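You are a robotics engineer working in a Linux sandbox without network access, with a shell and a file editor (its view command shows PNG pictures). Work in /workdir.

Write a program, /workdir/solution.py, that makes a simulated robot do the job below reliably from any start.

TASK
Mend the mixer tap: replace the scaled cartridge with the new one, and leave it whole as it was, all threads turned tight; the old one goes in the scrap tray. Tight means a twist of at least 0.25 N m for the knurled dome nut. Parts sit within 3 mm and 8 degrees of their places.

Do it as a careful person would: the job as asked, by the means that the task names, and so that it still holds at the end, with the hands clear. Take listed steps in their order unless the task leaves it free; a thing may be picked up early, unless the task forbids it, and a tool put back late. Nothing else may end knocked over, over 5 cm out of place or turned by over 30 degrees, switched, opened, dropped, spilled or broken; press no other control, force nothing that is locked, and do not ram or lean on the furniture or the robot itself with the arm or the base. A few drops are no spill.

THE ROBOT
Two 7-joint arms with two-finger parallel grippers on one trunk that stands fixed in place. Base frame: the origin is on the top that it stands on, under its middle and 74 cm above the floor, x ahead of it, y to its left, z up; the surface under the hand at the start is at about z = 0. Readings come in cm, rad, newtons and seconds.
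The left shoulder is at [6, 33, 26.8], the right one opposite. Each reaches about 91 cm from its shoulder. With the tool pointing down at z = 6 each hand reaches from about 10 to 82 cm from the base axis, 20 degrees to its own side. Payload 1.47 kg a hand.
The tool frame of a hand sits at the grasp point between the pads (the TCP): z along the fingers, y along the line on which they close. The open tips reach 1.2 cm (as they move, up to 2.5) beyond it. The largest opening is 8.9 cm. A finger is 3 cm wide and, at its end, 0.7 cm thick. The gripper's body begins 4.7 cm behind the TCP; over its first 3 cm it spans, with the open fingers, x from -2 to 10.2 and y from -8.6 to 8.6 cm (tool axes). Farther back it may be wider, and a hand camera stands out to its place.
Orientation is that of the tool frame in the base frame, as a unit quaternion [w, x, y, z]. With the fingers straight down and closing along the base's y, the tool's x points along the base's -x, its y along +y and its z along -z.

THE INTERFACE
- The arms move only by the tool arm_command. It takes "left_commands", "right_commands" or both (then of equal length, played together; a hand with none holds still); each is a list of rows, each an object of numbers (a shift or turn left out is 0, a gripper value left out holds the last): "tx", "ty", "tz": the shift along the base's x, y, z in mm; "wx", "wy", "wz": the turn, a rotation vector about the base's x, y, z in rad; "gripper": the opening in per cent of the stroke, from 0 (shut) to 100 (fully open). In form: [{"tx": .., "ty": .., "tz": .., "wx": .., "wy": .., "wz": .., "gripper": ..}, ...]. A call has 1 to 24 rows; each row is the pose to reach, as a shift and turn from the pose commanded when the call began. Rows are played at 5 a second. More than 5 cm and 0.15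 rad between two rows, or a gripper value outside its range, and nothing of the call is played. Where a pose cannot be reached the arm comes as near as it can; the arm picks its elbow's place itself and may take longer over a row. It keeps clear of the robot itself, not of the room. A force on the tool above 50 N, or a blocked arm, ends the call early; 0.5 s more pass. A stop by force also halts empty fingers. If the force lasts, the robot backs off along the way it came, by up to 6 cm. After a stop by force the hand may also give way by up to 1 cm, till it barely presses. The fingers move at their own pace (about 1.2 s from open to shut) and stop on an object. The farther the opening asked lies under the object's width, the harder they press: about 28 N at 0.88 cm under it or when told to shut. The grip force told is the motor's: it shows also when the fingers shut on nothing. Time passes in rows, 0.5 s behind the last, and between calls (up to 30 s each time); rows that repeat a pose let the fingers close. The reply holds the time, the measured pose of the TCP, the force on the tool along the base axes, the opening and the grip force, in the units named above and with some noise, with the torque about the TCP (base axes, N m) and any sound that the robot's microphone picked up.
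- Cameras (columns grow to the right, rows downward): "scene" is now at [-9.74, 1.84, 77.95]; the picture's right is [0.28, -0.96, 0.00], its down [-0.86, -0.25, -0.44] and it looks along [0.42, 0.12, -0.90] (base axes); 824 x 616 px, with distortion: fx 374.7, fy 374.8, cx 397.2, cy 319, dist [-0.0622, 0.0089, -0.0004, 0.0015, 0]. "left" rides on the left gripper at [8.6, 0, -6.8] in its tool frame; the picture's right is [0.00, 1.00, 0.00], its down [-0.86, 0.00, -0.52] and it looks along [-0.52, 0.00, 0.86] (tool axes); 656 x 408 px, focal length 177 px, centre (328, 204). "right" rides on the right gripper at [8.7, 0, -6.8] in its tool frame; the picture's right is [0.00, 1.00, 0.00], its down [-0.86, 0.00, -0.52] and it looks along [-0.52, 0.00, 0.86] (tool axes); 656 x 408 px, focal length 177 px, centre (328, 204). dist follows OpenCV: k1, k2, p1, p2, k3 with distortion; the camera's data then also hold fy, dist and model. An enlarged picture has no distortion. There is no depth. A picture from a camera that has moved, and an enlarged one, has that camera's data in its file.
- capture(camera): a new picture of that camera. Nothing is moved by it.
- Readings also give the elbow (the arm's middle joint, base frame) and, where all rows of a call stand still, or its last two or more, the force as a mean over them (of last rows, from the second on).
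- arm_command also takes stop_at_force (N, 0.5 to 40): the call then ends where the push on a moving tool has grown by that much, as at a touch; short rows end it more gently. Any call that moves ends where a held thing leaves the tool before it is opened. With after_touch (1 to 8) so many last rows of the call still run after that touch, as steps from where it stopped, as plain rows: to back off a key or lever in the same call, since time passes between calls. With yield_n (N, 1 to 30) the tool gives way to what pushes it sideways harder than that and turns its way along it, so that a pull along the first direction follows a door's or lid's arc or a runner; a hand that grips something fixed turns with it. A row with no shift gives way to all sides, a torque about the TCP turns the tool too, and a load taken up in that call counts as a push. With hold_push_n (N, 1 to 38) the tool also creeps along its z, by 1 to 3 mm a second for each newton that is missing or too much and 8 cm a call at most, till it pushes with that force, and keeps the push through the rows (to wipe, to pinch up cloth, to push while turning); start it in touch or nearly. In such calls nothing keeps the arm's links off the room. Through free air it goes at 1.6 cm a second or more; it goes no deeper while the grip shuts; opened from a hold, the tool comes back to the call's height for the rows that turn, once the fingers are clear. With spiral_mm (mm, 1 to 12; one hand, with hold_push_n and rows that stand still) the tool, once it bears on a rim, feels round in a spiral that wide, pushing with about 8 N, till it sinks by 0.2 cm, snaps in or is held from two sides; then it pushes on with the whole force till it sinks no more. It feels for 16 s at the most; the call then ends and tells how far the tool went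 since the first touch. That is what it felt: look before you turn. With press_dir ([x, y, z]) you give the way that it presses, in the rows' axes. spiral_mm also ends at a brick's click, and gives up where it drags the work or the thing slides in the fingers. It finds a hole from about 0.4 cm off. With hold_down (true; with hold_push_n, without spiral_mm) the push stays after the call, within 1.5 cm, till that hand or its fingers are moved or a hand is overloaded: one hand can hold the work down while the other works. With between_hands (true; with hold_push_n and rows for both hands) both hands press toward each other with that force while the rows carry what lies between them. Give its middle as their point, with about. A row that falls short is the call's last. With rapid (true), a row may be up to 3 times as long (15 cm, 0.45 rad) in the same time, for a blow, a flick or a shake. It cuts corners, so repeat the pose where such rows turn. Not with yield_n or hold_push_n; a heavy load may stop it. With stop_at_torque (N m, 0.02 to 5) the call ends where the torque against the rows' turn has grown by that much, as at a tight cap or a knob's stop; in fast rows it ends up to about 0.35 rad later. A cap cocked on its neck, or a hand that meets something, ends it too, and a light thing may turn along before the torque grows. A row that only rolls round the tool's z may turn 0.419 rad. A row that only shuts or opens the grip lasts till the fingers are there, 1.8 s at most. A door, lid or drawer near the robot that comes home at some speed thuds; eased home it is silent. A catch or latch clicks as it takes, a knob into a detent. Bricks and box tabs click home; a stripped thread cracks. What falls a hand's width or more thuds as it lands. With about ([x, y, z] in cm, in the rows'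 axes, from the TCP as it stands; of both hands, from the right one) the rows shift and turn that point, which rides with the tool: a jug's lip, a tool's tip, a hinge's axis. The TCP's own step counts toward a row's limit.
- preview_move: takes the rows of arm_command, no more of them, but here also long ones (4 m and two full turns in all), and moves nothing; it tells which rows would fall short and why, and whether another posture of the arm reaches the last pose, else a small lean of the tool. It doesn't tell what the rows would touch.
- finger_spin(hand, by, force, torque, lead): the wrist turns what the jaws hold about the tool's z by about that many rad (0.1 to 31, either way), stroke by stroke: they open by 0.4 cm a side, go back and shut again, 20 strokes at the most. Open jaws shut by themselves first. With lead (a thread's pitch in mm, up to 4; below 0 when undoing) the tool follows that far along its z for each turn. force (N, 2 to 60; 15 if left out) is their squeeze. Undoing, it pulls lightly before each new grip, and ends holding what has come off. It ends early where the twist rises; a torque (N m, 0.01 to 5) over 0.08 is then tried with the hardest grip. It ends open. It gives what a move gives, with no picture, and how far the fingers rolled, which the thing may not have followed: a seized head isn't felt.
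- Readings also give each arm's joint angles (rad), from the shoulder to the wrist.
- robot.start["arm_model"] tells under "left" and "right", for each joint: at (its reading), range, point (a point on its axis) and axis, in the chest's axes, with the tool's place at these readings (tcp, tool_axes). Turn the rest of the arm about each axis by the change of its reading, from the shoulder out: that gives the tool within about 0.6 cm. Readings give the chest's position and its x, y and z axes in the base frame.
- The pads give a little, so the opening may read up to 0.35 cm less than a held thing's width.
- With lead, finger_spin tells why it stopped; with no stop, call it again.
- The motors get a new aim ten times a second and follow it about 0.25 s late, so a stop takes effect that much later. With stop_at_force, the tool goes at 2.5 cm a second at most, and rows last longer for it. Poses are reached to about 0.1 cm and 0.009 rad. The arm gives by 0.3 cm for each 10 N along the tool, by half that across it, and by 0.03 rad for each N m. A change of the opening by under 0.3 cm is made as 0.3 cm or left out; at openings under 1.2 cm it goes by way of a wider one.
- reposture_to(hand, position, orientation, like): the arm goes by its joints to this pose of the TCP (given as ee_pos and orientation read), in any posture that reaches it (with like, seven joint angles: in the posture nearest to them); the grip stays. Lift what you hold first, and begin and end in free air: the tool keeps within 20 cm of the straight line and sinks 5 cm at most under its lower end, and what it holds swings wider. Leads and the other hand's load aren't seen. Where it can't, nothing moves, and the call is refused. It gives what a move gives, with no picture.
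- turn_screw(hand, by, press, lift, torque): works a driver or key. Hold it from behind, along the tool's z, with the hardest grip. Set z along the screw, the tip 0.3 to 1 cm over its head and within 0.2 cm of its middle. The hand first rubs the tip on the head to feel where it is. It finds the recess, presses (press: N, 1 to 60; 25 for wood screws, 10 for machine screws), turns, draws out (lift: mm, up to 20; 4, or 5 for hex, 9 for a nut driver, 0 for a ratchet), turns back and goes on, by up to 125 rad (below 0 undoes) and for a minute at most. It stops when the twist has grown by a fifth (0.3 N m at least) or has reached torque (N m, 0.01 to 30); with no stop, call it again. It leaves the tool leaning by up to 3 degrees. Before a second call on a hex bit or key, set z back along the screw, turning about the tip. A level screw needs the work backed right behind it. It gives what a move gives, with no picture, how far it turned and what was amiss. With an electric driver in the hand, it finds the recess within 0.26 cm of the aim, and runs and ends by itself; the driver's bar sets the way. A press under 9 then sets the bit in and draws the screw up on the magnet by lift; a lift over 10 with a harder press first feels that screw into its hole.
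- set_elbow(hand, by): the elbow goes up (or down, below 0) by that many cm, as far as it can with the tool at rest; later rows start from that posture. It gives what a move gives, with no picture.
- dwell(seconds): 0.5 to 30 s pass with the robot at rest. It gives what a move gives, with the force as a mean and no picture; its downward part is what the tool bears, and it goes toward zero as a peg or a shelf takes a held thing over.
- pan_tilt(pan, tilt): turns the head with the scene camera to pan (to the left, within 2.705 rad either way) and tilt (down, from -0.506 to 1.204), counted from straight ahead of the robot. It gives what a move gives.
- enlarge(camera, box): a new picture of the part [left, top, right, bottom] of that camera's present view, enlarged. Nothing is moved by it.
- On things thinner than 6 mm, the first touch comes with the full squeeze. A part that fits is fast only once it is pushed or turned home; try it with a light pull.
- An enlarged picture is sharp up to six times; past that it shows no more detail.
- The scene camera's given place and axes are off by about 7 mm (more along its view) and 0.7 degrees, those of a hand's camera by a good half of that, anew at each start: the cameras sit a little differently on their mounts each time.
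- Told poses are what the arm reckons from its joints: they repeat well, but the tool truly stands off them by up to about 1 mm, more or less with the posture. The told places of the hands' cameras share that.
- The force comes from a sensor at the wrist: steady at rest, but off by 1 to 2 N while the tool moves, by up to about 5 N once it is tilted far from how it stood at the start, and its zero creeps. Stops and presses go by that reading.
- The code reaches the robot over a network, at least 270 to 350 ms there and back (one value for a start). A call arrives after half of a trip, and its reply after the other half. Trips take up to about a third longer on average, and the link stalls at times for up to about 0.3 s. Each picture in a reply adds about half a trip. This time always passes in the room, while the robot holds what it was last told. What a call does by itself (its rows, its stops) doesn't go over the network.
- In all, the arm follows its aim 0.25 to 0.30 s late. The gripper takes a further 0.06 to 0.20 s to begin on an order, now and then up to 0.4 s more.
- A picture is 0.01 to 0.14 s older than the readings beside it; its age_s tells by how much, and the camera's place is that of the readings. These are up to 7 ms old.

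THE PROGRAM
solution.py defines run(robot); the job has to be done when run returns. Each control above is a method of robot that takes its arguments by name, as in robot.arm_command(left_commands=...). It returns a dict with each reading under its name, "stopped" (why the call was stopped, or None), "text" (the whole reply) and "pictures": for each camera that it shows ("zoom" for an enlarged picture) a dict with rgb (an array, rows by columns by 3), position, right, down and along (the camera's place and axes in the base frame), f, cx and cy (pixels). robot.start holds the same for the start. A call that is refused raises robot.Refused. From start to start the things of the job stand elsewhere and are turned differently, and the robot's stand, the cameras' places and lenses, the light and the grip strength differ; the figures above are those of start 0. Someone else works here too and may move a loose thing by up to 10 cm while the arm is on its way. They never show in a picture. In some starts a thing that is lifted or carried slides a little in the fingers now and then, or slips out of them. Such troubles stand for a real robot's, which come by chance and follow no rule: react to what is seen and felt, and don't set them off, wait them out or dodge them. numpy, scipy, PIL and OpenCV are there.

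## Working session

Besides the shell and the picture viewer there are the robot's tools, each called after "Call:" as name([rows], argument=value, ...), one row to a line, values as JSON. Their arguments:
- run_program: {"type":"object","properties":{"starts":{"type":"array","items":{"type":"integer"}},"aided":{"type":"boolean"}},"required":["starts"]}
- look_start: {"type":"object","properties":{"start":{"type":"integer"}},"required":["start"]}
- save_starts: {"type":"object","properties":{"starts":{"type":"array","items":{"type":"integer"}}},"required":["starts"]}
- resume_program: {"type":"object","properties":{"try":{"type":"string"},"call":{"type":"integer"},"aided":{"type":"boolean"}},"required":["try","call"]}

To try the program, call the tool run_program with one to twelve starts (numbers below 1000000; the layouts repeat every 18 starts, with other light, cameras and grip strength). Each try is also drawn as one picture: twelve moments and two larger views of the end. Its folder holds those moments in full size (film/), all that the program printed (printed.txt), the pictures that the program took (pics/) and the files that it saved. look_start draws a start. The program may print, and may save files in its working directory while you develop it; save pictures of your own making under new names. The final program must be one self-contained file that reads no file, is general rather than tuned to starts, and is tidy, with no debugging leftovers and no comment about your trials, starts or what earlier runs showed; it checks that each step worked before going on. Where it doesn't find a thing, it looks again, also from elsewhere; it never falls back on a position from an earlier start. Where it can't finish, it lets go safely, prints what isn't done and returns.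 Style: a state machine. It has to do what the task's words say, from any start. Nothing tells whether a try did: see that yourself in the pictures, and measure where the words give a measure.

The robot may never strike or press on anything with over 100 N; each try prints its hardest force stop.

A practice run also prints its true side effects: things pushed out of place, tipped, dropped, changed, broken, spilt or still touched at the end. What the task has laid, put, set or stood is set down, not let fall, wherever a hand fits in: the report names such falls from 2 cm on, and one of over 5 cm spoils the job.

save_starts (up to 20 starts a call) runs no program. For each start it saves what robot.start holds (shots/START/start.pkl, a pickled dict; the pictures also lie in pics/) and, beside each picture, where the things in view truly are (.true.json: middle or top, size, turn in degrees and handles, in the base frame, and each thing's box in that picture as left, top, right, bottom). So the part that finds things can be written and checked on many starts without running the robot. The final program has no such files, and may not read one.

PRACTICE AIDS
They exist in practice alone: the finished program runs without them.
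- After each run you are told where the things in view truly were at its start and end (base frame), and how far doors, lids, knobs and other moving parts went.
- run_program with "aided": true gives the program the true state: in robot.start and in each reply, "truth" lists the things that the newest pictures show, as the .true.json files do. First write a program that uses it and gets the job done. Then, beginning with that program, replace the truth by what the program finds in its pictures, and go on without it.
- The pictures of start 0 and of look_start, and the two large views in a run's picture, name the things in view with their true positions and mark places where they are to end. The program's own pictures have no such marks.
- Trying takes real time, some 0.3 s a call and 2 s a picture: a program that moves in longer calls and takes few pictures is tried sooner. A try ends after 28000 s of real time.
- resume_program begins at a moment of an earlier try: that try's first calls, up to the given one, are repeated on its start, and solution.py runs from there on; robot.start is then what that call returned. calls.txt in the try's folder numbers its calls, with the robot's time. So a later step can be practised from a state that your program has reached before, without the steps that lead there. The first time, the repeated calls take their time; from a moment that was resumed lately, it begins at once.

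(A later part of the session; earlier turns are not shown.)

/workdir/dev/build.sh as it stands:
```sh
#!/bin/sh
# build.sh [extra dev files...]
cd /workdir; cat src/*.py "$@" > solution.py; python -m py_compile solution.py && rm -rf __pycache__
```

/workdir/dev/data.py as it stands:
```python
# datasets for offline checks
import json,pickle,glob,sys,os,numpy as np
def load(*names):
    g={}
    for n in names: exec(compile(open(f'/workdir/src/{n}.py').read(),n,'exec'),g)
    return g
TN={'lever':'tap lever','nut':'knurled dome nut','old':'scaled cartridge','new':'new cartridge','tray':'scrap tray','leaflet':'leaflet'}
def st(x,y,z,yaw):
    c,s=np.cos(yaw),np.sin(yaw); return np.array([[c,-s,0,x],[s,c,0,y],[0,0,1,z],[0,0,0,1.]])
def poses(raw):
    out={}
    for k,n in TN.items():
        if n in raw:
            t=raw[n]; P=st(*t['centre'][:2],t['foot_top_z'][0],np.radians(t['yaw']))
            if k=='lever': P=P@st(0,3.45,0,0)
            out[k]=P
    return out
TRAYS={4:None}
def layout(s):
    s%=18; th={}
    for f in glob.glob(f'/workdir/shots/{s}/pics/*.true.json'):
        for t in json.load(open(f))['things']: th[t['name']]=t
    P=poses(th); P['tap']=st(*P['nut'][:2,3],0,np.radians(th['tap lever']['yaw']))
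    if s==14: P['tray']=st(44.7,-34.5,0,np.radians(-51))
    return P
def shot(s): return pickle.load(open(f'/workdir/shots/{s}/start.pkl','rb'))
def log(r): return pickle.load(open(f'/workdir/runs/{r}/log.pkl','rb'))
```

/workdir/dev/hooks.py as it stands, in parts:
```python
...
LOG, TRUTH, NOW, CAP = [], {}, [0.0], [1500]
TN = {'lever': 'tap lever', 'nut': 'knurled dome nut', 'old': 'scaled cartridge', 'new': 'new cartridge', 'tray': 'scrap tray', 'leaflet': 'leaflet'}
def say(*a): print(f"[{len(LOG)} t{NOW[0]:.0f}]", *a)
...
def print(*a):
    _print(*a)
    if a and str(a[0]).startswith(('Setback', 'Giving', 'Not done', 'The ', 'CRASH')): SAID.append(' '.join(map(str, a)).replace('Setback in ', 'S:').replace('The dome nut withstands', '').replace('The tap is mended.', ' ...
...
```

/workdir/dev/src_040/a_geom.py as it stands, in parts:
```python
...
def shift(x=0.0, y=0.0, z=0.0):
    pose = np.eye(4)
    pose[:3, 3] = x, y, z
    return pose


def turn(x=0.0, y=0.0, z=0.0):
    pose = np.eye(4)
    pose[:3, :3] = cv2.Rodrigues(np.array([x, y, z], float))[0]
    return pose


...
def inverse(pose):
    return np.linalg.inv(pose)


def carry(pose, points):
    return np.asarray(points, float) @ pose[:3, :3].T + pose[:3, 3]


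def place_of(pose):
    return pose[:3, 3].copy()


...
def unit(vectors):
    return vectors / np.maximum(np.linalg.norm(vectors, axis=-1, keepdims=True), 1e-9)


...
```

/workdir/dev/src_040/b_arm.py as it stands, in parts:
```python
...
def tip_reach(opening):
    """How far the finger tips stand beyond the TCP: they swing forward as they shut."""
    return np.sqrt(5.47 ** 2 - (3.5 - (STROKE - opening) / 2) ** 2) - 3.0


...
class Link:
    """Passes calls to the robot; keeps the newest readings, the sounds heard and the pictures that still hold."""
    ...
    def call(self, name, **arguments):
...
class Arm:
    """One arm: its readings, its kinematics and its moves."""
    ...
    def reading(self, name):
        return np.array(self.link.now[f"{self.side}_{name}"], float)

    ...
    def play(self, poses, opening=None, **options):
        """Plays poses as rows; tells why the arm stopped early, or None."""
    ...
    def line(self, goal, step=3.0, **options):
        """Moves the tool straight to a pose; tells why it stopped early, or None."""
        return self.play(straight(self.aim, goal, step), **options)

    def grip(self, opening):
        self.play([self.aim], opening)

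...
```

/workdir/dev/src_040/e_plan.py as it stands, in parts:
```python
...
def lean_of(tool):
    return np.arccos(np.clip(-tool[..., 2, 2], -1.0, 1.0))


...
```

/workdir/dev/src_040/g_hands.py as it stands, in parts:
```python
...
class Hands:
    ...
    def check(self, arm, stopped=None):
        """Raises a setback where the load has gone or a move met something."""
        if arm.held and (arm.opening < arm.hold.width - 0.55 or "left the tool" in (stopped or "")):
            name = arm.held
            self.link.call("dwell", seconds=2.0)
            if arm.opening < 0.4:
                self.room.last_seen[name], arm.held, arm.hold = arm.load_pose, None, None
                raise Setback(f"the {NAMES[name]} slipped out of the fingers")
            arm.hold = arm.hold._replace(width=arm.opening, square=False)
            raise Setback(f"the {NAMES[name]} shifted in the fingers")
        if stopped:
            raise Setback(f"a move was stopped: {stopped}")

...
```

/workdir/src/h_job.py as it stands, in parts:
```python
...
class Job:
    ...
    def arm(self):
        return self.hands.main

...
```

View /workdir/runs/041_start326/film.png

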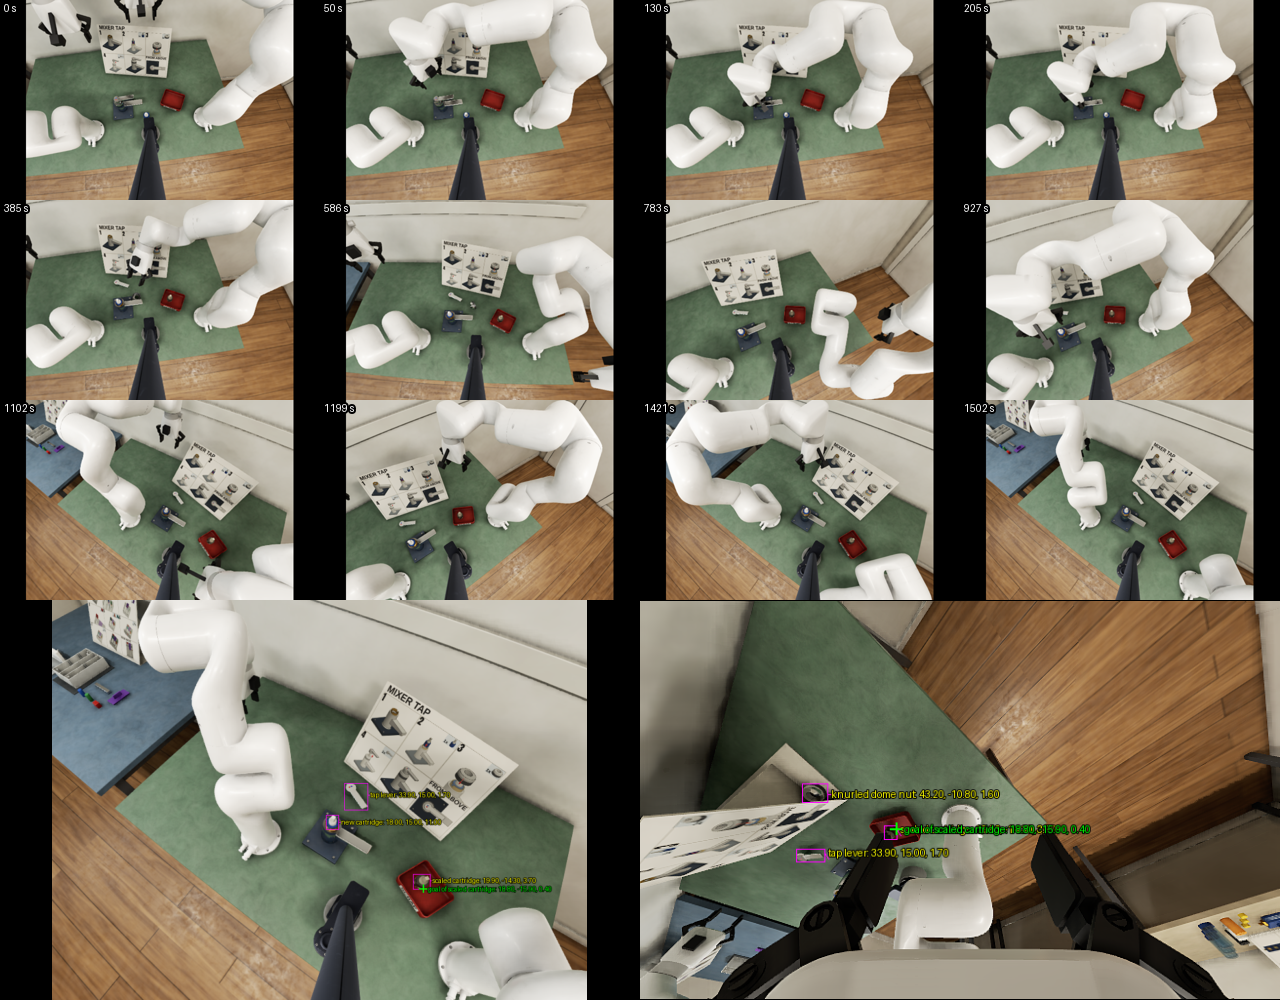

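```bash
cd /workdir; ls dev; cat dev/a1.py; python dev/a1.py 041_start326 386 400 2>&1 | cut -c1-170; ls -t dev/x*.py | head -3 | xargs tail -n +1 | head -120
```

```text
a1.py
a2.py
a3.pkl
a3.py
build.sh
c1.py
cal0.pkl
cal0.py
cal009.npy
cases
cases.py
data.py
dims.py
drift.py
e1.py
e2.py
e3.py
ed.py
f1.txt
f2.txt
f3.txt
fake.py
fuzz.py
fuzz_moved.txt
fuzz_moved_old.txt
fuzz_topple.txt
fuzz_topple_old.txt
fuzz_upright.txt
g1.py
g2.py
g3.py
g4.py
g5.py
g6.py
g7.py
g8.py
gaps.py
h2.py
hooks.py
hough.py
job0.py
k1.py
k2.py
k3.py
k4.py
k5.py
k6.py
lm.py
m.png
m1.png
m2.png
mc.py
mc2.py
mc2.txt
mc3.py
mc_lever.pkl
mc_new.pkl
mc_nut.pkl
mont.py
moves.pkl
o1.py
o2.py
p1.py
pr.sh
q1.py
q2.py
q3.py
q4.py
q5.py
q6.py
q7.py
q8.py
q9.py
r1.py
replay.py
s3.py
sheet_left_0.png
sheet_left_1.png
sheet_left_2.png
sheet_right_0.png
sheet_right_1.png
sheet_right_2.png
sheet_scene_0.png
sheet_scene_1.png
sheet_scene_2.png
slips.py
smoke.py
sol_031.py
src_031
src_034
src_040
src_v0
t1.py
t2.py
t3.py
t4.py
t5.py
tab.py
vis.py
why.py
x1.py
x2.py
x20.py
x21.py
x22.py
x22_old.py
x23.py
x24.py
x3.py
x4.py
x5.py
x6.py
x7.py
x8.py
xlib.py
z1.py
z2.py
z3.py
z4.py
# a1.py RUN first last : joints and model gaps of logged calls
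import sys; from vis import *; from replay import logof, unpack
run=sys.argv[1]; L=logof(run); S=pickle.load(open(glob.glob(f'/workdir/runs/{run}*/seen.pkl')[0],'rb'))
st=unpack(L[0][2]); l=StillLink(st); arms=[Arm(l,a) for a in('right','left')]; room=Room(arms)
for c in('scene','left','right'): room.mat.add(View(st['pictures'][c]))
for i in range(int(sys.argv[2]),int(sys.argv[3])):
    n,a,r=L[i]
    if n in('capture','enlarge'): continue
    side='left' if 'left_commands' in a or a.get('hand')=='left' else 'right'; arm=arms[side=='left']
    if n=='preview_move': print(i,'preview',r['text'][:260].replace('\n',' ')); continue
    l.now=r; room.poses=[s for s in S if s[1]<=i][-1][3]; b=arm.link_balls(arm.joints); P=arm.posture(arm.pose)
    mast=min((s.distance(b[:,:3])-b[:,3]).min() for s in CAMERA_MAST)
    print(i,n[:9],side,len(a.get(side+'_commands',[])),place_of(arm.pose),'lean',round(np.degrees(lean_of(arm.pose))),'j',arm.joints,'gap %.1f wall %.1f mast %.1f'%(room.link_gap(arm,arm.joints),(room.mat.room_ahead(b[:,:3])-b[:,3]).min(),mast),'nat',None if P is None else round(room.link_gap(arm,P),1), r['stopped'] and r['stopped'][:60], r['text'][:200] if 'out of reach' in r['text'] else '')
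386 preview every row is in reach
387 arm_comma right 10 [28.47  4.38 24.05] lean 13 j [ 1.02  0.07  0.03  1.89 -0.04  1.41 -1.02] gap 6.0 wall 31.3 mast 17.8 nat 6.0 None 
388 arm_comma right 6 [28.41  4.26  8.18] lean 13 j [ 0.99  0.26  0.05  2.13 -0.06  0.98 -0.99] gap 6.0 wall 31.3 mast 17.0 nat 6.0 None 
389 reposture right 0 [28.42  4.29  8.23] lean 13 j [ 0.99  0.26  0.05  2.13 -0.06  0.98 -0.99] gap 6.0 wall 31.2 mast 17.0 nat 6.0 None 
390 arm_comma right 1 [28.42  4.29  8.22] lean 13 j [ 0.99  0.26  0.05  2.13 -0.06  0.98 -0.99] gap 6.0 wall 31.2 mast 17.0 nat 6.0 None 
391 arm_comma right 5 [28.09  3.34  3.86] lean 13 j [ 0.99  0.33  0.05  2.19 -0.08  0.85 -0.99] gap 6.0 wall 31.5 mast 12.7 nat 6.0 None 
392 arm_comma right 1 [28.1   3.36  3.9 ] lean 13 j [ 0.99  0.33  0.05  2.19 -0.08  0.85 -0.99] gap 6.0 wall 31.5 mast 12.7 nat 6.0 None 
393 arm_comma right 3 [28.05  3.36  6.37] lean 13 j [ 0.98  0.27  0.06  2.18 -0.07  0.92 -0.99] gap 6.0 wall 31.7 mast 15.2 nat 6.0 None 
394 preview every row is in reach
395 arm_comma right 20 [ 46.84 -20.55  31.6 ] lean 51 j [ 0.43 -0.02 -0.56  1.98  0.79  1.61 -2.08] gap 6.0 wall 11.2 mast 15.1 nat 6.0 None 
396 arm_comma right 2 [ 48.16 -26.02  31.56] lean 62 j [ 0.41  0.13 -0.78  1.93  0.95  1.81 -2.26] gap 6.0 wall 6.2 mast 15.0 nat 6.0 None 
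397 reposture right 0 [ 48.17 -26.    31.59] lean 61 j [-0.27  0.09 -0.05  1.94  0.9   1.75 -2.22] gap 6.0 wall 6.4 mast 15.7 nat 6.0 None 
398 arm_comma right 8 [ 48.16 -25.98  24.25] lean 62 j [-0.26  0.18 -0.05  2.03  0.89  1.64 -2.35] gap 5.6 wall 5.6 mast 15.7 nat 5.7 stopped in row 3 (right hand): the h
399 dwell right 0 [ 48.16 -25.98  24.26] lean 62 j [-0.26  0.18 -0.05  2.03  0.89  1.63 -2.35] gap 5.7 wall 5.7 mast 15.7 nat 5.8 None 
==> dev/x24.py <==

def main(robot):
    link = Link(robot); arm = Arm(link, 'right')
    def show(tag):
        r = link.call('capture', camera='right'); t = TRUTH.get(TN['nut'])
        if t is None: link.call('capture', camera='scene'); t = TRUTH.get(TN['nut'])
        say(tag, place_of(arm.pose), 'F', arm.force, 'w', arm.opening, t and (t['centre'], t.get('tilt'), t['foot_top_z']))
        return t
    centre = np.array([56.0, -25.0, 2.62]); axis = arm.aim[:3, 1]
    arm.line(shift(z=0.6) @ arm.aim); base = arm.aim
    for more, sink in VARIANTS:
        arm.line(shift(*centre) @ turn(*axis * np.radians(-more)) @ shift(*-centre) @ base)
        arm.line(shift(z=-1.5) @ arm.aim, 0.15, stop_at_force=3); arm.play([shift(z=-sink) @ arm.aim] * 3); show(f'down {more} {sink}')
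        arm.grip(arm.opening + 0.3); show("ajar"); arm.grip(arm.opening + 1.5); show("open")
        link.call('dwell', seconds=1.5); t = show('waited')
        if t['tilt'] > 120: break
        arm.grip(0); show('shut'); arm.line(shift(z=0.6) @ arm.aim); base = shift(*centre) @ turn(*axis * np.radians(more)) @ shift(*-centre) @ arm.aim
VARIANTS = [(0, 0.2), (0, 0.2), (0, 0.1), (0, 0)]

==> dev/x22.py <==

# staged toppling: lays parts over on purpose, to practise standing them up again
CAP[0] = 1900
TILTS = {'lever back': turn(x=-2.05), 'lever side': turn(y=1.15), 'lever side2': turn(y=-1.15), 'nut back': turn(x=2.25), 'nut side': turn(x=1.55), 'new side': turn(x=1.3), 'new side2': turn(y=1.3)}
def topple(job, kind, rng):
    hands, room, arm = job.hands, job.room, job.arm
    name = kind.split()[0]; target = SHAPES[name].grounded(TILTS[kind])
    def pose_for(grip):
        for h in np.arange(0.5, 10, .5):
            pose = shift(z=h) @ target
            if lean_of(pose @ grip.tool) < 1.25 and clears_ground(shift(z=-0.5) @ pose @ grip.tool, grip.width): return pose
    def rate(grip):
        p = pose_for(grip)
        return None if p is None else carry(p, SHAPES[name].middle)[2] + 3 * lean_of(p @ grip.tool) + rng.uniform(0, 2)
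    if not hands.take(arm, name, rate): say('cannot topple', kind); return
    hands.lift(arm)
    options = [p for _, p in itertools.islice(room.placings(arm, name, arm.hold, pose_for(arm.hold), room.free_spots(arm, name, arm), 5), 20)]
    placed = hands.bring_over(arm, [(0, options[i]) for i in rng.permutation(len(options))], 7.5)
    hands.move(arm, placed @ arm.hold.tool); hands.release(arm); say('TOPPLED', kind, off(name, room.poses[name]))
    room.last_seen[name] = room.poses.pop(name)
def erect(job, name):
    for visit in range(5):
        try:
            job.take_stock()
            job.hands.fetch(name, lambda grip: next(job.room.seatings(job.arm, name, grip), [None])[0] if grip.square else None)
            say('ERECTED', name); job.hands.park(job.arm); return
        except Setback as e: say('Setback', e)
    say('FAILED', name)
def main(robot):
    rng = np.random.default_rng(int(robot.start['pictures']['scene']['rgb'].sum()) + SEED)
    job = Job(robot); job.survey(); job.measure_tap(); job.remove_lever()
    kinds = [str(k) for k in rng.permutation(KINDS)]; say('plan', kinds)
    for kind in kinds:
        try:
            job.take_stock()
            if kind.startswith('nut'): job.remove_nut()
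            topple(job, kind, rng)
        except Setback as e: say('Setback in topple', e)
        erect(job, kind.split()[0])
    job.withdraw()
SEED, KINDS = 0, ['lever back', 'lever side', 'nut back', 'new side', 'lever side2']

==> dev/x23.py <==

# staged drops over the tap: samples how parts come to rest, and practises the recovery
CAP[0] = 2100
def truth_of(job, name):
    for cam in (job.arm.side, 'scene'):
        job.link.pictures.pop(cam, None); job.eyes.wide(cam)
        if TN[name] in TRUTH: return TRUTH[TN[name]]
def views(job):
    tap, arm = job.room.poses['tap'], job.arm; points = carry(tap, np.r_[circle(8, 0, 8), circle(5, 15, 8)] + [0, -2, 0]); first = len(LOG)
    for roll in (-1.9, -0.6, 0.6, 1.9):
        if job.hands.go_look(arm, points, roll + np.array([0, 0.3, -0.3]), [4, 0, 27]):
            job.eyes.close_up(arm.side, points, 2.0); SEEN.append(('view', len(LOG) - 1, [arm.side], dict(job.room.poses), {}, dict(job.eyes.corrections), []))
    say('VIEWS', first, len(LOG))
def get(job, name):
    for visit in range(4):
        try:
            job.take_stock()
            job.hands.fetch(name, lambda grip: next(job.room.seatings(job.arm, name, grip), [None])[0] if grip.square else None)
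            return True
        except Setback as e: say('Setback', e)
    say('FAILED', name)
def drop(job, name, rng):
    room, arm, hands = job.room, job.arm, job.hands
    r, a = rng.uniform(0, 5.5), rng.uniform(0, 6.28); h = CLEAR_HEIGHT[name] - SEAT_HEIGHT[name] + rng.uniform(1.5, 4.5)
    options = [(s, shift(r * np.cos(a), r * np.sin(a), h) @ p @ turn(z=rng.normal() * 0.3)) for s, p in room.seatings(arm, name, arm.hold)]
    hands.bring_over(arm, options, 0.0); at = arm.load_pose
    arm.grip(arm.opening + rng.choice([0.35, 0.7])); arm.play([arm.aim] * 3); arm.grip(0)
    room.last_seen[name], arm.held, arm.hold = at, None, None; job.link.call('dwell', seconds=2.0)
    if arm.opening > 0.4: arm.grip(arm.opening + 2); say('still between the fingers'); hands.move(arm, shift(z=4) @ arm.aim)
    t = truth_of(job, name); rel = t and carry(inverse(room.poses['tap']), t['centre'])
    say('DROP', name, carry(inverse(room.poses['tap']), place_of(at)), '->', rel, t and (t.get('tilt'), t['foot_top_z'], round(t['yaw'] - np.degrees(yaw_of(room.poses['tap'])))))
    if t is not None and t['centre'][2] < -5: raise RuntimeError('off the table or hidden')
_outlooks = Hands.outlooks
Hands.outlooks = lambda s, near: itertools.islice(_outlooks(s, near), 9 if 'tap' in s.room.poses else 99)
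def main(robot):
    rng = np.random.default_rng(int(robot.start['pictures']['scene']['rgb'].sum()) + SEED)
    job = Job(robot); job.survey(); job.measure_tap(); first = rng.choice(3, p=FIRST); say('first', first)
    for k, name in enumerate(('lever', 'nut', 'old')):
        if name == 'nut':
            job.take_nut_to_turn(); Strokes(job.hands, 1).undo(); job.hands.lift(job.arm)
        elif not get(job, name): return
        for _ in range(0 if k < first else 3 if k < 2 else 9):
            try: drop(job, name, rng)
            except Setback as e: say('Setback in drop', e)
            if not get(job, name): return
            say('RECOVERED', name)
        try: job.hands.park(job.arm)
        except Setback as e:
            say('NATURAL', e)
            if not get(job, name): return
            say('RECOVERED', name); job.hands.park(job.arm)
    job.withdraw()
SEED, FIRST = 0, [0.45, 0.35, 0.2]
```

```bash
cd /workdir; for d in runs/02[5-9]_* runs/031_* runs/035_* runs/040_* runs/041_*; do f=$d/printed.txt; if grep -q 'slipped' $f; then echo "$(basename $d): $(grep -E 'Setback|mended|Not done|CRASH|Giving' $f | sed -e 's/Setback in //' -e 's/ out of the fingers//' | cut -c1-80 | tr '\n' '|' | cut -c1-330)"; fi; done; sed -n 240,256p runs/041_start326/calls.txt | cut -c1-150
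```

```text
025_start28: undoing the dome nut: the dome nut slipped.|fitting the new cartridge: the new cartridge slipped.|fitting the new cartridge: the new cartridge slipped.|fitting the new cartridge: the new cartridge is not where it was seen.|fitting the new cartridge: the new cartridge is not where it was seen.|fitting the new cartridge: the new c
026_start12: fitting the new cartridge: the new cartridge slipped.|setting the dome nut on: the dome nut slipped.|setting the lever on: the lever slipped.|The tap is mended.|
026_start18: undoing the dome nut: the dome nut slipped.|putting the scaled cartridge in the tray: the scaled cartridge slipped.|putting the scaled cartridge in the tray: a move was stopped: out of reach.|putting the scaled cartridge in the tray: the tap cannot be seen from enough sid|putting the scaled cartridge in the tray: the tap cannot 
026_start3: putting the scaled cartridge in the tray: the scaled cartridge slipped.|fitting the new cartridge: the new cartridge slipped.|fitting the new cartridge: the new cartridge lies where no hand can take it.|fitting the new cartridge: the new cartridge lies where no hand can take it.|fitting the new cartridge: the new cartridge lies 
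026_start5: taking the lever off: the lever slipped.|setting the dome nut on: the dome nut slipped.|setting the lever on: the lever slipped.|The tap is mended.|
026_start7: taking the lever off: the lever slipped.|undoing the dome nut: the dome nut slipped.|fitting the new cartridge: the new cartridge slipped.|fitting the new cartridge: the new cartridge slipped.|fitting the new cartridge: the new cartridge lies where no hand can take it.|fitting the new cartridge: the new cartridge lies where no h
026_start9: undoing the dome nut: the dome nut slipped.|fitting the new cartridge: the new cartridge slipped.|setting the lever on: the lever slipped.|setting the lever on: the fingers missed the lever.|setting the lever on: the fingers missed the lever.|setting the lever on: the fingers missed the lever.|setting the lever on: the fingers m
027_start10:     raise Setback(f"the {NAMES[name]} slipped")|<run_path>.Setback: the lever slipped|
027_start7: [121 t189] Setback the lever slipped|[141 t222] Setback the lever slipped|[278 t448] Setback the new cartridge slipped|
029_start112: setting the dome nut on: the dome nut slipped.|The tap is mended.|
029_start114: taking the lever off: the lever slipped.|Giving up in taking the lever off: the lever is nowhere to be seen.|Not done: taking the lever off; undoing the dome nut; putting the scaled cartrid|
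031_start201: fitting the new cartridge: the new cartridge slipped.|The tap is mended.|
031_start202: setting the lever on: the lever slipped.|setting the lever on: the lever slipped.|The tap is mended.|
031_start208: setting the lever on: the lever slipped.|The tap is mended.|
035_start304: setting the dome nut on: the dome nut slipped.|setting the dome nut on: the dome nut lies where no hand can get at it.|setting the dome nut on: the dome nut lies where no hand can get at it.|setting the dome nut on: the dome nut lies where no hand can get at it.|setting the dome nut on: the dome nut lies where no hand can get at
040_start313: setting the lever on: the lever slipped.|The tap is mended.|
041_start326: undoing the dome nut: the dome nut slipped.|setting the dome nut on: the dome nut slipped.|setting the dome nut on: a move was stopped: out of reach.|CRASH RuntimeError('dev time cap') (2352, 'after_call')|SUMMARY S:undoing the dome nut: the dome nut slipped. | S:setting the dome nut o|
240 412.6 s arm_command
241 414.2 s reposture_to
242 415.4 s arm_command
243 416.9 s reposture_to
244 417.3 s capture
245 417.9 s enlarge
246 419.3 s arm_command
247 420.6 s arm_command
248 424.1 s arm_command
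249 425.8 s arm_command
250 427.3 s arm_command
251 427.7 s enlarge
252 429.0 s preview_move
253 432.9 s arm_command
254 434.8 s reposture_to
255 439.8 s arm_command
256 441.0 s arm_command
```

```bash
cd /workdir/dev
python - <<'E'
from vis import *
import pickle
S=pickle.load(open('/workdir/runs/041_start326/seen.pkl','rb'))
for s in S:
    if s[0]=='measure_load' and s[4]['right'][0]=='nut':
        T=s[4]['right'][1][0]; print(s[1], 'tool in nut', place_of(T), T[:3,2], T[:3,0], 'nut centre/band in tool', carry(inverse(T), np.array([[0,0,0],[0,0,.9],[0,0,1.75]])).round(2).tolist(), tip_reach(5.25))
E
cat > x25.py <<'E'

def main(robot):
    link = Link(robot); arm = Arm(link, 'right')
    def show(tag):
        r = link.call('capture', camera='right'); t = TRUTH.get(TN['nut'])
        say(tag, place_of(arm.pose), 'lean', round(np.degrees(lean_of(arm.pose))), 'F', arm.force, 'M', arm.reading('moment'), 'w', arm.opening, t and (t['centre'], t.get('tilt'), t['foot_top_z']), 'j', arm.joints)
        return t
    t = show('start'); axis = unit(np.cross(arm.aim[:3, 2], [0, 0, -1.0])); along = unit(arm.aim[:3, 2] * [1, 1, 0])
    centre = np.array([28.61, 1.88, 2.70]) + 0.9 * along * SIGN
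    say('pivot', centre, 'axis', axis, 'y', arm.aim[:3, 1], 'in tool', carry(inverse(arm.aim), centre))
    lean = lean_of(arm.aim)
    say(arm.play([arm.aim] * 6, hold_push_n=PUSH, press_dir=[0, 0, -1])); show('pressed')
    for part in range(3):
        base = arm.aim
        poses = [shift(*centre) @ turn(*axis * a) @ shift(*-centre) @ base for a in np.linspace(0, lean / 3, 6)[1:]]
        say(arm.play(poses, hold_push_n=PUSH, press_dir=[0, 0, -1])); print(link.now['text'][-300:]); show(f'turned {part}')
    arm.line(shift(z=2) @ arm.aim, 0.5); show('lifted')
    link.call('capture', camera='scene')
PUSH, SIGN = 22, 1
E
cd ..; dev/build.sh dev/hooks.py dev/x25.py
```

```text
245 tool in nut [ 0.26  0.26 -0.45] [-0.43 -0.43  0.79] [0.56 0.56 0.61] nut centre/band in tool [[-0.02, -0.0, 0.59], [0.53, 0.0, 1.3], [1.04, 0.0, 1.97]] 2.207232950425782
271 tool in nut [-0.32 -0.19 -0.45] [0.53 0.3  0.79] [-0.69 -0.4   0.61] nut centre/band in tool [[-0.02, -0.0, 0.59], [0.53, -0.0, 1.3], [1.04, 0.0, 1.97]] 2.207232950425782
297 tool in nut [ 0.36  0.1  -0.45] [-0.59 -0.16  0.79] [0.77 0.21 0.61] nut centre/band in tool [[-0.02, -0.0, 0.59], [0.53, -0.0, 1.3], [1.04, 0.0, 1.97]] 2.207232950425782
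```

Call:
resume_program(try="041_start326", call=248, aided=true)

```text
start 326: the program ran to its end; ended at 438 s after 12 calls; force stops 0; side effects: mx nut is still touched; picture: runs/042_start326/film.png
truly, at the start (base frame, cm): new cartridge middle [11.0, 1.2, 3.3], turned 122.0 degrees; knurled dome nut middle [18.0, 15.0, 10.9], turned 0.0 degrees; tap lever middle [18.0, 11.5, 14.1], turned 0.0 degrees; scrap top [18.8, -15.9, 0.4], turned -118.0 degrees; leaflet middle [49.8, 3.4, 13.3], turned -103.0 degrees
truly, at the end (base frame, cm): new cartridge middle [18.0, 15.0, 11.0], turned 0.0 degrees; knurled dome nut middle [28.0, 2.9, 3.7], turned 109.0 degrees; tap lever middle [33.9, 15.0, 1.7], turned -30.0 degrees; scaled cartridge middle [19.9, -14.3, 3.7], turned -36.0 degrees; scrap top [18.8, -15.9, 0.4], turned -118.0 degrees; scrap tray middle [18.8, -15.9, 1.5], turned -118.0 degrees; leaflet middle [49.8, 3.4, 13.3], turned -103.0 degrees
                                                                                                                                                                                                                                                                                                                                                                                                                                                                                                                                                                                                                                                                                                                                                                                                                                                                                                                                                                                                                                                                                                                                                                                                                                                                                                                                                                                                                                   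                                                                                                                                                                                                                                                                                                                                                                                                                                                                                                                                                                                                                                                                                                                                                                                                                                                                                                                                                                                                                                                                                                                                                      .
SUMMARY
```

```bash
cd /workdir; grep -v '^\s*$' runs/042_start326/printed.txt | cut -c1-260 | head -50; ls runs/042_start326/pics
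```

```text
[2 t424] start [28.9   1.4   2.95] lean 52 F [ 0.6 -0.9 -0.3] M [ 0.1  -0.01 -0.01] w 5.24 ([28.0, 3.1, 2.6], 90, [-0.1, 5.3]) j [ 0.59  0.3   0.04  2.49  1.47  0.88 -2.73]
[2 t424] pivot [28.22  2.69  2.7 ] axis [-0.9  -0.43 -0.  ] y [0.89 0.45 0.03] in tool [ 0.71 -0.03  1.3 ]
[3 t427] None
[4 t427] pressed [28.83  1.41  2.81] lean 53 F [-3.7 -4.8 21.1] M [0.21 0.35 0.05] w 5.21 ([28.0, 3.0, 2.6], 90, [0.0, 5.2]) j [ 0.58  0.32  0.04  2.48  1.47  0.9  -2.74]
[5 t429] None
nt angles: [0.735, 0.222, 0.08, 2.503, 1.293, 0.578, -2.416]
right_elbow: [14.31, -25.01, 54.18]
right joints allow a turn about the tool's z of: [5.411, -0.524]
chest position: [-0.0, -0.02, 26.8]
chest axes: [[1.0, 0.0, 0.0002], [0.0, 1.0, 0.0], [-0.0002, 0.0, 1.0]]
head pan, tilt: [-0.119, 1.216]
[6 t429] turned 0 [28.84  1.66  2.77] lean 35 F [-3.7 -1.8 19.2] M [0.21 0.42 0.  ] w 5.21 ([28.0, 3.2, 2.6], 94, [-0.1, 5.3]) j [ 0.73  0.22  0.08  2.5   1.29  0.58 -2.42]
[7 t432] None
oint angles: [0.934, 0.192, 0.017, 2.517, 0.777, 0.382, -1.819]
right_elbow: [12.3, -24.3, 54.6]
right joints allow a turn about the tool's z of: [5.061, -2.618]
chest position: [-0.0, -0.02, 26.8]
chest axes: [[1.0, 0.0, 0.0002], [0.0, 1.0, 0.0], [-0.0002, 0.0, 1.0]]
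head pan, tilt: [-0.119, 1.216]
[8 t432] turned 1 [28.83  1.75  2.74] lean 18 F [-3.8 -3.4 19.1] M [0.23 0.3  0.08] w 5.15 ([28.0, 3.2, 2.6], 94, [-0.1, 5.3]) j [ 0.93  0.19  0.02  2.52  0.78  0.38 -1.82]
[9 t434] None
nt angles: [1.222, 0.229, -0.22, 2.456, 0.122, 0.456, -1.155]
right_elbow: [10.99, -22.5, 54.19]
right joints allow a turn about the tool's z of: [4.887, -2.793]
chest position: [-0.0, -0.02, 26.8]
chest axes: [[1.0, 0.0, 0.0002], [0.0, 1.0, 0.0], [-0.0002, 0.0, 1.0]]
head pan, tilt: [-0.119, 1.216]
[10 t434] turned 2 [28.84  1.79  2.45] lean 1 F [-2.3 -5.1 17.1] M [0.23 0.08 0.03] w 5.15 ([28.1, 3.2, 2.6], 92, [-0.1, 5.2]) j [ 1.22  0.23 -0.22  2.46  0.12  0.46 -1.16]
[12 t437] lifted [28.74  1.55  3.59] lean 0 F [ 0.2 -0.6 -1.7] M [ 0.07  0.01 -0.01] w 5.15 ([28.0, 2.9, 3.7], 93, [1.1, 6.4]) j [ 1.23  0.19 -0.23  2.46  0.09  0.5  -1.13]
[13 t437] END cpu 1
.                                                                                                                                                                                                                                                                   
SUMMARY 
291_right.json
291_right.png
293_right.json
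293_right.png
295_right.json
295_right.png
297_right.json
297_right.png
299_right.json
299_right.png
301_right.json
301_right.png
302_scene.json
302_scene.png
```

```bash
cd /workdir/dev; cat > x25.py <<'E'

def main(robot):
    link = Link(robot); arm = Arm(link, 'right')
    def show(tag):
        r = link.call('capture', camera='right'); t = TRUTH.get(TN['nut'])
        say(tag, place_of(arm.pose), 'lean', round(np.degrees(lean_of(arm.pose))), 'F', arm.force, 'w', arm.opening, t and (t['centre'], t.get('tilt'), t['foot_top_z']))
        return t
    t = show('start'); axis = unit(np.cross(arm.aim[:3, 2], [0, 0, -1.0])); along = unit(arm.aim[:3, 2] * [1, 1, 0])
    centre = carry(arm.aim, [-0.02, 0, 0.59]) + IC * along
    lean, leaning = lean_of(arm.aim), arm.aim
    arm.play([shift(z=-SINK) @ arm.aim] * 3); show('pressed')
    for part in range(1, 5):
        say(arm.line(shift(z=-SINK) @ shift(*centre) @ turn(*axis * lean * part / 4) @ shift(*-centre) @ leaning, stop_at_force=35)); show(f'turned {part}')
    arm.line(shift(z=2) @ arm.aim, 0.5); show('lifted')
    arm.line(shift(z=2) @ leaning); show('leaning')
    say(arm.line(shift(z=-0.3) @ leaning, 0.3, stop_at_force=4)); show('down')
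    arm.grip(arm.opening + 1.8); show('open'); arm.line(arm.aim @ shift(z=-4.5), 1.5); show('back')
SINK, IC = 0.25, 0.0
E
cd ..; dev/build.sh dev/hooks.py dev/x25.py
```

```text
(no output)
```

Call:
resume_program(try="041_start326", call=248, aided=true)

```text
start 326: the program ran to its end; ended at 448 s after 21 calls; force stops 0; side effects: none; picture: runs/043_start326/film.png
truly, at the start (base frame, cm): new cartridge middle [11.0, 1.2, 3.3], turned 122.0 degrees; knurled dome nut middle [18.0, 15.0, 10.9], turned 0.0 degrees; tap lever middle [18.0, 11.5, 14.1], turned 0.0 degrees; scrap top [18.8, -15.9, 0.4], turned -118.0 degrees; leaflet middle [49.8, 3.4, 13.3], turned -103.0 degrees
truly, at the end (base frame, cm): new cartridge middle [18.0, 15.0, 11.0], turned 0.0 degrees; knurled dome nut middle [28.3, 2.0, 1.3], turned -62.0 degrees; tap lever middle [33.9, 15.0, 1.7], turned -30.0 degrees; scaled cartridge middle [19.9, -14.3, 3.7], turned -36.0 degrees; scrap top [18.8, -15.9, 0.4], turned -118.0 degrees; scrap tray middle [18.8, -15.9, 1.5], turned -118.0 degrees; leaflet middle [49.8, 3.4, 13.3], turned -103.0 degrees
                                                                                                                                                                                                                                                                                                                                                                                                                                                                                                                                                                                                                                                                                                                                                                                                                                                                                                                                                                                                                                                                                                                                                                                                                                                      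                                                                                                                                                                                                                                                                                                                                                                                                                                                                                                                                                                                                                                                                                                                                                                                                                                                                                                                                                                                                                                                                                                                                                                                                                                                                                                                                   .
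SUMMARY
```

```bash
cd /workdir; grep -v '^\s*$' runs/043_start326/printed.txt | cut -c1-200 | head -50
```

```text
[2 t424] start [28.9   1.4   2.95] lean 52 F [ 0.6 -0.9 -0.3] w 5.24 ([28.0, 3.1, 2.6], 90, [-0.1, 5.3])
[4 t426] pressed [28.88  1.39  2.94] lean 52 F [-0.2 -0.3  4.3] w 5.24 ([28.0, 3.1, 2.6], 90, [0.0, 5.3])
[5 t428] None
[6 t428] turned 1 [28.71  1.72  3.19] lean 39 F [-2.8  1.3  8.3] w 5.21 ([27.9, 3.3, 2.6], 97, [-0.2, 5.4])
[7 t430] None
[8 t430] turned 2 [28.7   1.78  3.31] lean 26 F [-2.2 -0.1  8.5] w 5.21 ([28.0, 3.1, 2.6], 95, [-0.1, 5.3])
[9 t432] None
[10 t432] turned 3 [28.68  1.91  3.45] lean 13 F [-3.  -0.8 10. ] w 5.15 ([28.1, 3.1, 2.6], 95, [-0.1, 5.3])
[11 t434] None
[12 t434] turned 4 [28.58  2.21  3.63] lean 1 F [-3.1  1.6 12.3] w 5.15 ([28.1, 3.2, 2.6], 102, [-0.2, 5.4])
[14 t436] lifted [28.64  1.75  4.88] lean 0 F [ 0.2 -0.5 -1.8] w 5.15 ([28.1, 2.7, 3.9], 103, [1.0, 6.7])
[16 t439] leaning [28.83  1.38  5.01] lean 52 F [ 0.2 -0.7 -1.5] w 5.15 ([28.1, 2.7, 5.2], 51, [2.3, 8.1])
[17 t442] None
[18 t442] down [28.86  1.39  2.69] lean 52 F [ 0.2 -0.7 -1.6] w 5.15 ([28.1, 2.7, 2.9], 51, [0.0, 5.8])
[20 t445] open [28.84  1.39  2.7 ] lean 52 F [ 0.1 -0.7 -0.5] w 6.92 ([28.3, 2.0, 1.3], 0, [0.0, 2.6])
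[22 t447] back [30.38 -1.88  5.43] lean 52 F [ 0.  -0.7 -0.5] w 6.92 ([28.3, 2.0, 1.3], 0, [0.0, 2.6])
[22 t447] END cpu 1
.                                                                                                                                                                                                       
SUMMARY 
```

```bash
cd /workdir; sed -n 1,110p src/a_geom.py; cat dev/ed.py; cat dev/fake.py
```

```text
"""Replace the cartridge of a mixer tap.

Lengths are in cm, angles in rad, forces in N. A pose is a 4 x 4 matrix in the
base frame. The origin of a part lies on its axis, at its foot; the spout of the
tap and the handle of the lever point along their -y.
"""
import heapq
import itertools
from collections import Counter
from contextlib import suppress
from functools import cached_property, lru_cache, partial
from typing import NamedTuple

import cv2
import numpy as np
from scipy import ndimage
from scipy.optimize import least_squares
from scipy.spatial import ConvexHull
from scipy.spatial.transform import Rotation


class Setback(Exception):
    """A step did not work out; the job takes stock and tries again."""


class Impasse(Exception):
    """The job cannot go on."""


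# ---------------------------------------------------------------- poses

def shift(x=0.0, y=0.0, z=0.0):
    pose = np.eye(4)
    pose[:3, 3] = x, y, z
    return pose


def turn(x=0.0, y=0.0, z=0.0):
    pose = np.eye(4)
    pose[:3, :3] = cv2.Rodrigues(np.array([x, y, z], float))[0]
    return pose


def standing(x, y, z=0.0, yaw=0.0):
    return shift(x, y, z) @ turn(z=yaw)


def inverse(pose):
    return np.linalg.inv(pose)


def carry(pose, points):
    return np.asarray(points, float) @ pose[:3, :3].T + pose[:3, 3]


def place_of(pose):
    return pose[:3, 3].copy()


def rotvec_of(pose):
    return Rotation.from_matrix(pose[:3, :3]).as_rotvec()


def yaw_of(pose):
    return np.arctan2(pose[1, 0], pose[0, 0])


def tilt_of(pose):
    return np.arccos(np.clip(pose[2, 2], -1.0, 1.0))


def apart(a, b):
    """Distance and angle between two poses."""
    return np.linalg.norm(a[:3, 3] - b[:3, 3]), np.linalg.norm(rotvec_of(inverse(a) @ b))


def alike(a, b, distance, angle):
    return bool(np.less(apart(a, b), (distance, angle)).all())


def blend(a, b, share):
    pose = turn(*share * rotvec_of(b @ inverse(a))) @ a
    pose[:3, 3] = a[:3, 3] + share * (b[:3, 3] - a[:3, 3])
    return pose


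def wrapped(angle, period=2 * np.pi):
    return (angle + period / 2) % period - period / 2


def unit(vectors):
    return vectors / np.maximum(np.linalg.norm(vectors, axis=-1, keepdims=True), 1e-9)


def straight(start, goal, step=3.0):
    """Poses on the way from one pose to another, short enough for rows."""
    distance, angle = apart(start, goal)
    count = int(max(1, np.ceil(distance / step - 0.01), np.ceil(angle / 0.13)))
    return [blend(start, goal, (i + 1) / count) for i in range(count)]


def cheapest(options):
    """The choices of some (cost, choice) pairs in the order of their costs; a cost of None rules one out."""
    return [choice for _, choice in sorted((pair for pair in options if pair[0] is not None), key=lambda pair: pair[0])]


def cheapest_by_stages(options, *stages):
    """Like cheapest, with further costs of each choice that are worked out only as far as they matter."""
    heap = sorted((cost, number, 0, choice) for number, (cost, choice) in enumerate(options))
    while heap:
def sub(f,a,b):
    f=f if '/' in f else [x for x in __import__('glob').glob('/workdir/src/*.py') if x.split('/')[-1].startswith(f)][0]
    s=open(f).read(); assert s.count(a)==1,(f,a,s.count(a)); open(f,'w').write(s.replace(a,b))
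def between(f,a,b,new):
    f=f if '/' in f else [x for x in __import__('glob').glob('/workdir/src/*.py') if x.split('/')[-1].startswith(f)][0]
    s=open(f).read(); assert s.count(a)==1,(f,a,s.count(a)); i=s.index(a); j=s.index(b,i+len(a)) if b else len(s); open(f,'w').write(s[:i]+new+s[j:])
# kinematic stand-in for the robot: checks planning and job logic offline (vision = truth)
import sys,time,copy,traceback; sys.path.insert(0,'/workdir/dev')
import vis; from vis import *
G=Job.run.__globals__
class Fake:
    class Refused(Exception): pass
    def __init__(s,n,verbose=False):
        s.start=shot(n); s.now={k:v for k,v in s.start.items()}; l=StillLink(s.start); s.model={a:Arm(l,a) for a in('left','right')}
        s.cmd={a:m.pose for a,m in s.model.items()}; s.t=0; s.calls=Counter(); s.verbose=verbose
        lay=layout(n); s.true={k:lay[k] for k in('tap','tray','new','leaflet') if k in lay}
        if 'tray' not in s.true: s.true['tray']={4:standing(25,3,0,.3),9:standing(40,-45,0,.3),15:standing(20,0,0,.3)}[n%18]
        for k in('old','nut','lever'): s.true[k]=s.true['tap']@shift(z=SEAT_HEIGHT[k])
        s.true['whole']=s.true['tap']; s.mingap=99
    def reply(s,text='',stopped=None): return {**s.now,'t':s.t,'text':text,'stopped':stopped,'pictures':{}}
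    def poses(s,side,rows):
        out=[]
        for r in rows:
            P=turn(r['wx'],r['wy'],r['wz'])@s.cmd[side]; P[:3,3]=s.cmd[side][:3,3]+np.array([r['tx'],r['ty'],r['tz']])/10; out.append(P)
        return out
    def set(s,side,P):
        s.cmd[side]=P; s.now[side+'_ee_pos']=list(P[:3,3]); s.now[side+'_orientation']=list(np.roll(Rotation.from_matrix(P[:3,:3]).as_quat(),1))
        j=s.model[side].posture(P)
        if j is not None: s.now[side+'_joint angles']=list(j)
    def arm_command(s,left_commands=None,right_commands=None,**o):
        side='left' if left_commands else 'right'; rows=left_commands or right_commands; ps=s.poses(side,rows); s.t+=.2*len(rows)+.8
        for a,b in zip([s.cmd[side]]+ps,ps):
            d,an=apart(a,b)
            if d>5 or an>(.419 if abs(a[2,2]-b[2,2])<1e-3 and d<.1 else .15): raise s.Refused(f'row too long {d:.1f} {an:.2f}')
        j=np.array(s.now[side+'_joint angles']); m=s.model[side]
        for P in ps:
            for _ in range(3): j=m.nearer(j,P)[0]
            if hasattr(s,'room') and s.room.mat.limits.any(): s.mingap=min(s.mingap,s.room.link_gap(m,j))
            s.calls['swivel']=max(s.calls['swivel'],round(abs(j[2]),2))
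        s.set(side,ps[-1]); s.now[side+'_joint angles']=list(j); s.calls['moves']+=1
        if 'gripper' in rows[-1]: s.now[side+'_grip_width']=rows[-1]['gripper']*STROKE/100 or s.width
        return s.reply()
    def preview_move(s,left_commands=None,right_commands=None):
        side='left' if left_commands else 'right'; ps=s.poses(side,left_commands or right_commands); s.t+=.3
        old=G['ROLL_LIMIT']; G['ROLL_LIMIT']=3.0; bad=[p for p in ps[::2]+ps[-1:] if apart(p,s.model[side].rest_tool)[0]>12 and s.model[side].posture(p) is None]; G['ROLL_LIMIT']=old
        if bad and s.verbose: print('      preview short',place_of(bad[0]))
        s.calls['short']+=bool(bad)
        return s.reply('fall short' if bad else 'ok')
    def reposture_to(s,hand,like,**k): s.t+=1; s.calls['rep']+=1; s.now[hand+'_joint angles']=like; return s.reply()
    def dwell(s,seconds): return s.reply()
    def pan_tilt(s,**k): return s.reply()
def install(job,fake,events):
    room,eyes,hands=job.room,job.eyes,job.hands; true=fake.true; fake.room=room
    def sighting(name,guess):
        P=true[name]
        if guess is not None: P=min((P@turn(z=a) for a in ALIKE_TURNS.get(name,[0])),key=lambda e:apart(e,guess)[1])
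        return Sighting(.9,P)
    eyes.wide=lambda c:View(fake.start['pictures'][c]); eyes.close_up=lambda *a:None
    eyes.examine=lambda n,c,g:sighting(n,g) if apart(true[n],g)[0]<4 else Sighting(0,g); eyes.seek=lambda n,g:sighting(n,g)
    eyes.shows_mat=lambda *a:True; eyes.measure_load=lambda a:True
    eyes.calibrate=lambda side,sh,shots:(eyes.calibrated.add(side),fake.calls.update(shots=len(shots)),true['tap'])[2]
    close_on=hands.close_on
    def close(arm,name,grip):
        fake.width=grip.width; close_on(arm,name,grip); fake.width=0
        if fake.verbose: print(f'   {fake.t:.0f} {arm.side} takes {name} at',place_of(true[name]),'tilt',round(np.degrees(tilt_of(true[name]))),'lean',round(np.degrees(lean_of(arm.pose))),'roll',round(arm.roll(arm.pose),1),'w',grip.width)
    hands.close_on=close
    def feel(arm,goal,force,step=.3):
        down=arm.held and goal[2,3]<arm.aim[2,3]-.5
        arm.line(shift(z=1.0)@goal if down else goal,step); return bool(down) or force==3
    hands.feel=feel; hands.press=lambda arm,enough:job.link.sounds.append('heard: snap')
    def und(s): fake.calls[f'range{s.way} {s.last-s.first:.1f}']=round(s.arm.roll(s.axis),1); s.roll(s.last,.4); fake.width=5.25; s.grip_anew(); fake.width=0; return .5
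    G['Strokes'].undo=G['Strokes'].tighten=und
    release=hands.release
    def rel(arm):
        n=arm.held; P=arm.load_pose
        if not room.over_tap(P):
            t=np.degrees(tilt_of(P)); m=carry(P,SHAPES[n].middle); z=room.ground([m],n)[0,2]
            if t<35: Q=turn(z=yaw_of(P))
            elif n=='lever': Q=min(TOPPLED[n],key=lambda r:apart(r,P)[1])
            else: Q=level_stance(n,P)
            P=shift(*m[:2],z)@SHAPES[n].grounded(Q@shift(*-np.zeros(3)))
        true[n]=P; release(arm); fake.calls['puts']+=1
        if fake.verbose: print(f'   {fake.t:.0f} puts {n} at',place_of(P),'tilt',round(np.degrees(tilt_of(arm.aim@inverse(np.eye(4))))),round(np.degrees(tilt_of(P))))
    hands.release=rel
    shove=hands.shove
    def shv(arm,name):
        r=shove(arm,name)
        if r:
            P=room.last_seen[name]; m=carry(P,SHAPES[name].middle); z=room.ground([m],name)[0,2]
            true[name]=shift(*m[:2],z)@SHAPES[name].grounded(P); fake.calls['shoves']+=1
            if fake.verbose: print(f'   {fake.t:.0f} {arm.side} shoves {name} to',m,'lean',round(np.degrees(lean_of(arm.aim))))
        return r
    hands.shove=shv
    for state,f in events.items():
        def wrap(state=state,f=f,old=getattr(job,state),done=[]):
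            if not done: done.append(1); f(job,fake)
            return old()
        setattr(job,state,wrap)
def play(n,events={},verbose=False):
    fake=Fake(n,verbose); fake.width=0; job=Job(fake); install(job,fake,events); t0=time.time(); out=[]
    G['print']=lambda *a:(out.append(' '.join(map(str,a))),verbose and print(*a))
    try: job.run()
    except Exception: out.append(traceback.format_exc()[-900:])
    print(n,job.arm.side,'idle',place_of(job.room.other(job.arm).pose),job.room.other(job.arm).reading('joint angles')[:3],f'gap {fake.mingap:.1f} sim {fake.t:.0f}s cpu {time.time()-t0:.0f}s',dict(fake.calls),out[:3],out[3:][-1:],flush=True)
    return job,fake
if __name__=='__main__':
    for n in map(int,sys.argv[1:]): play(n,verbose=len(sys.argv)<4)
```

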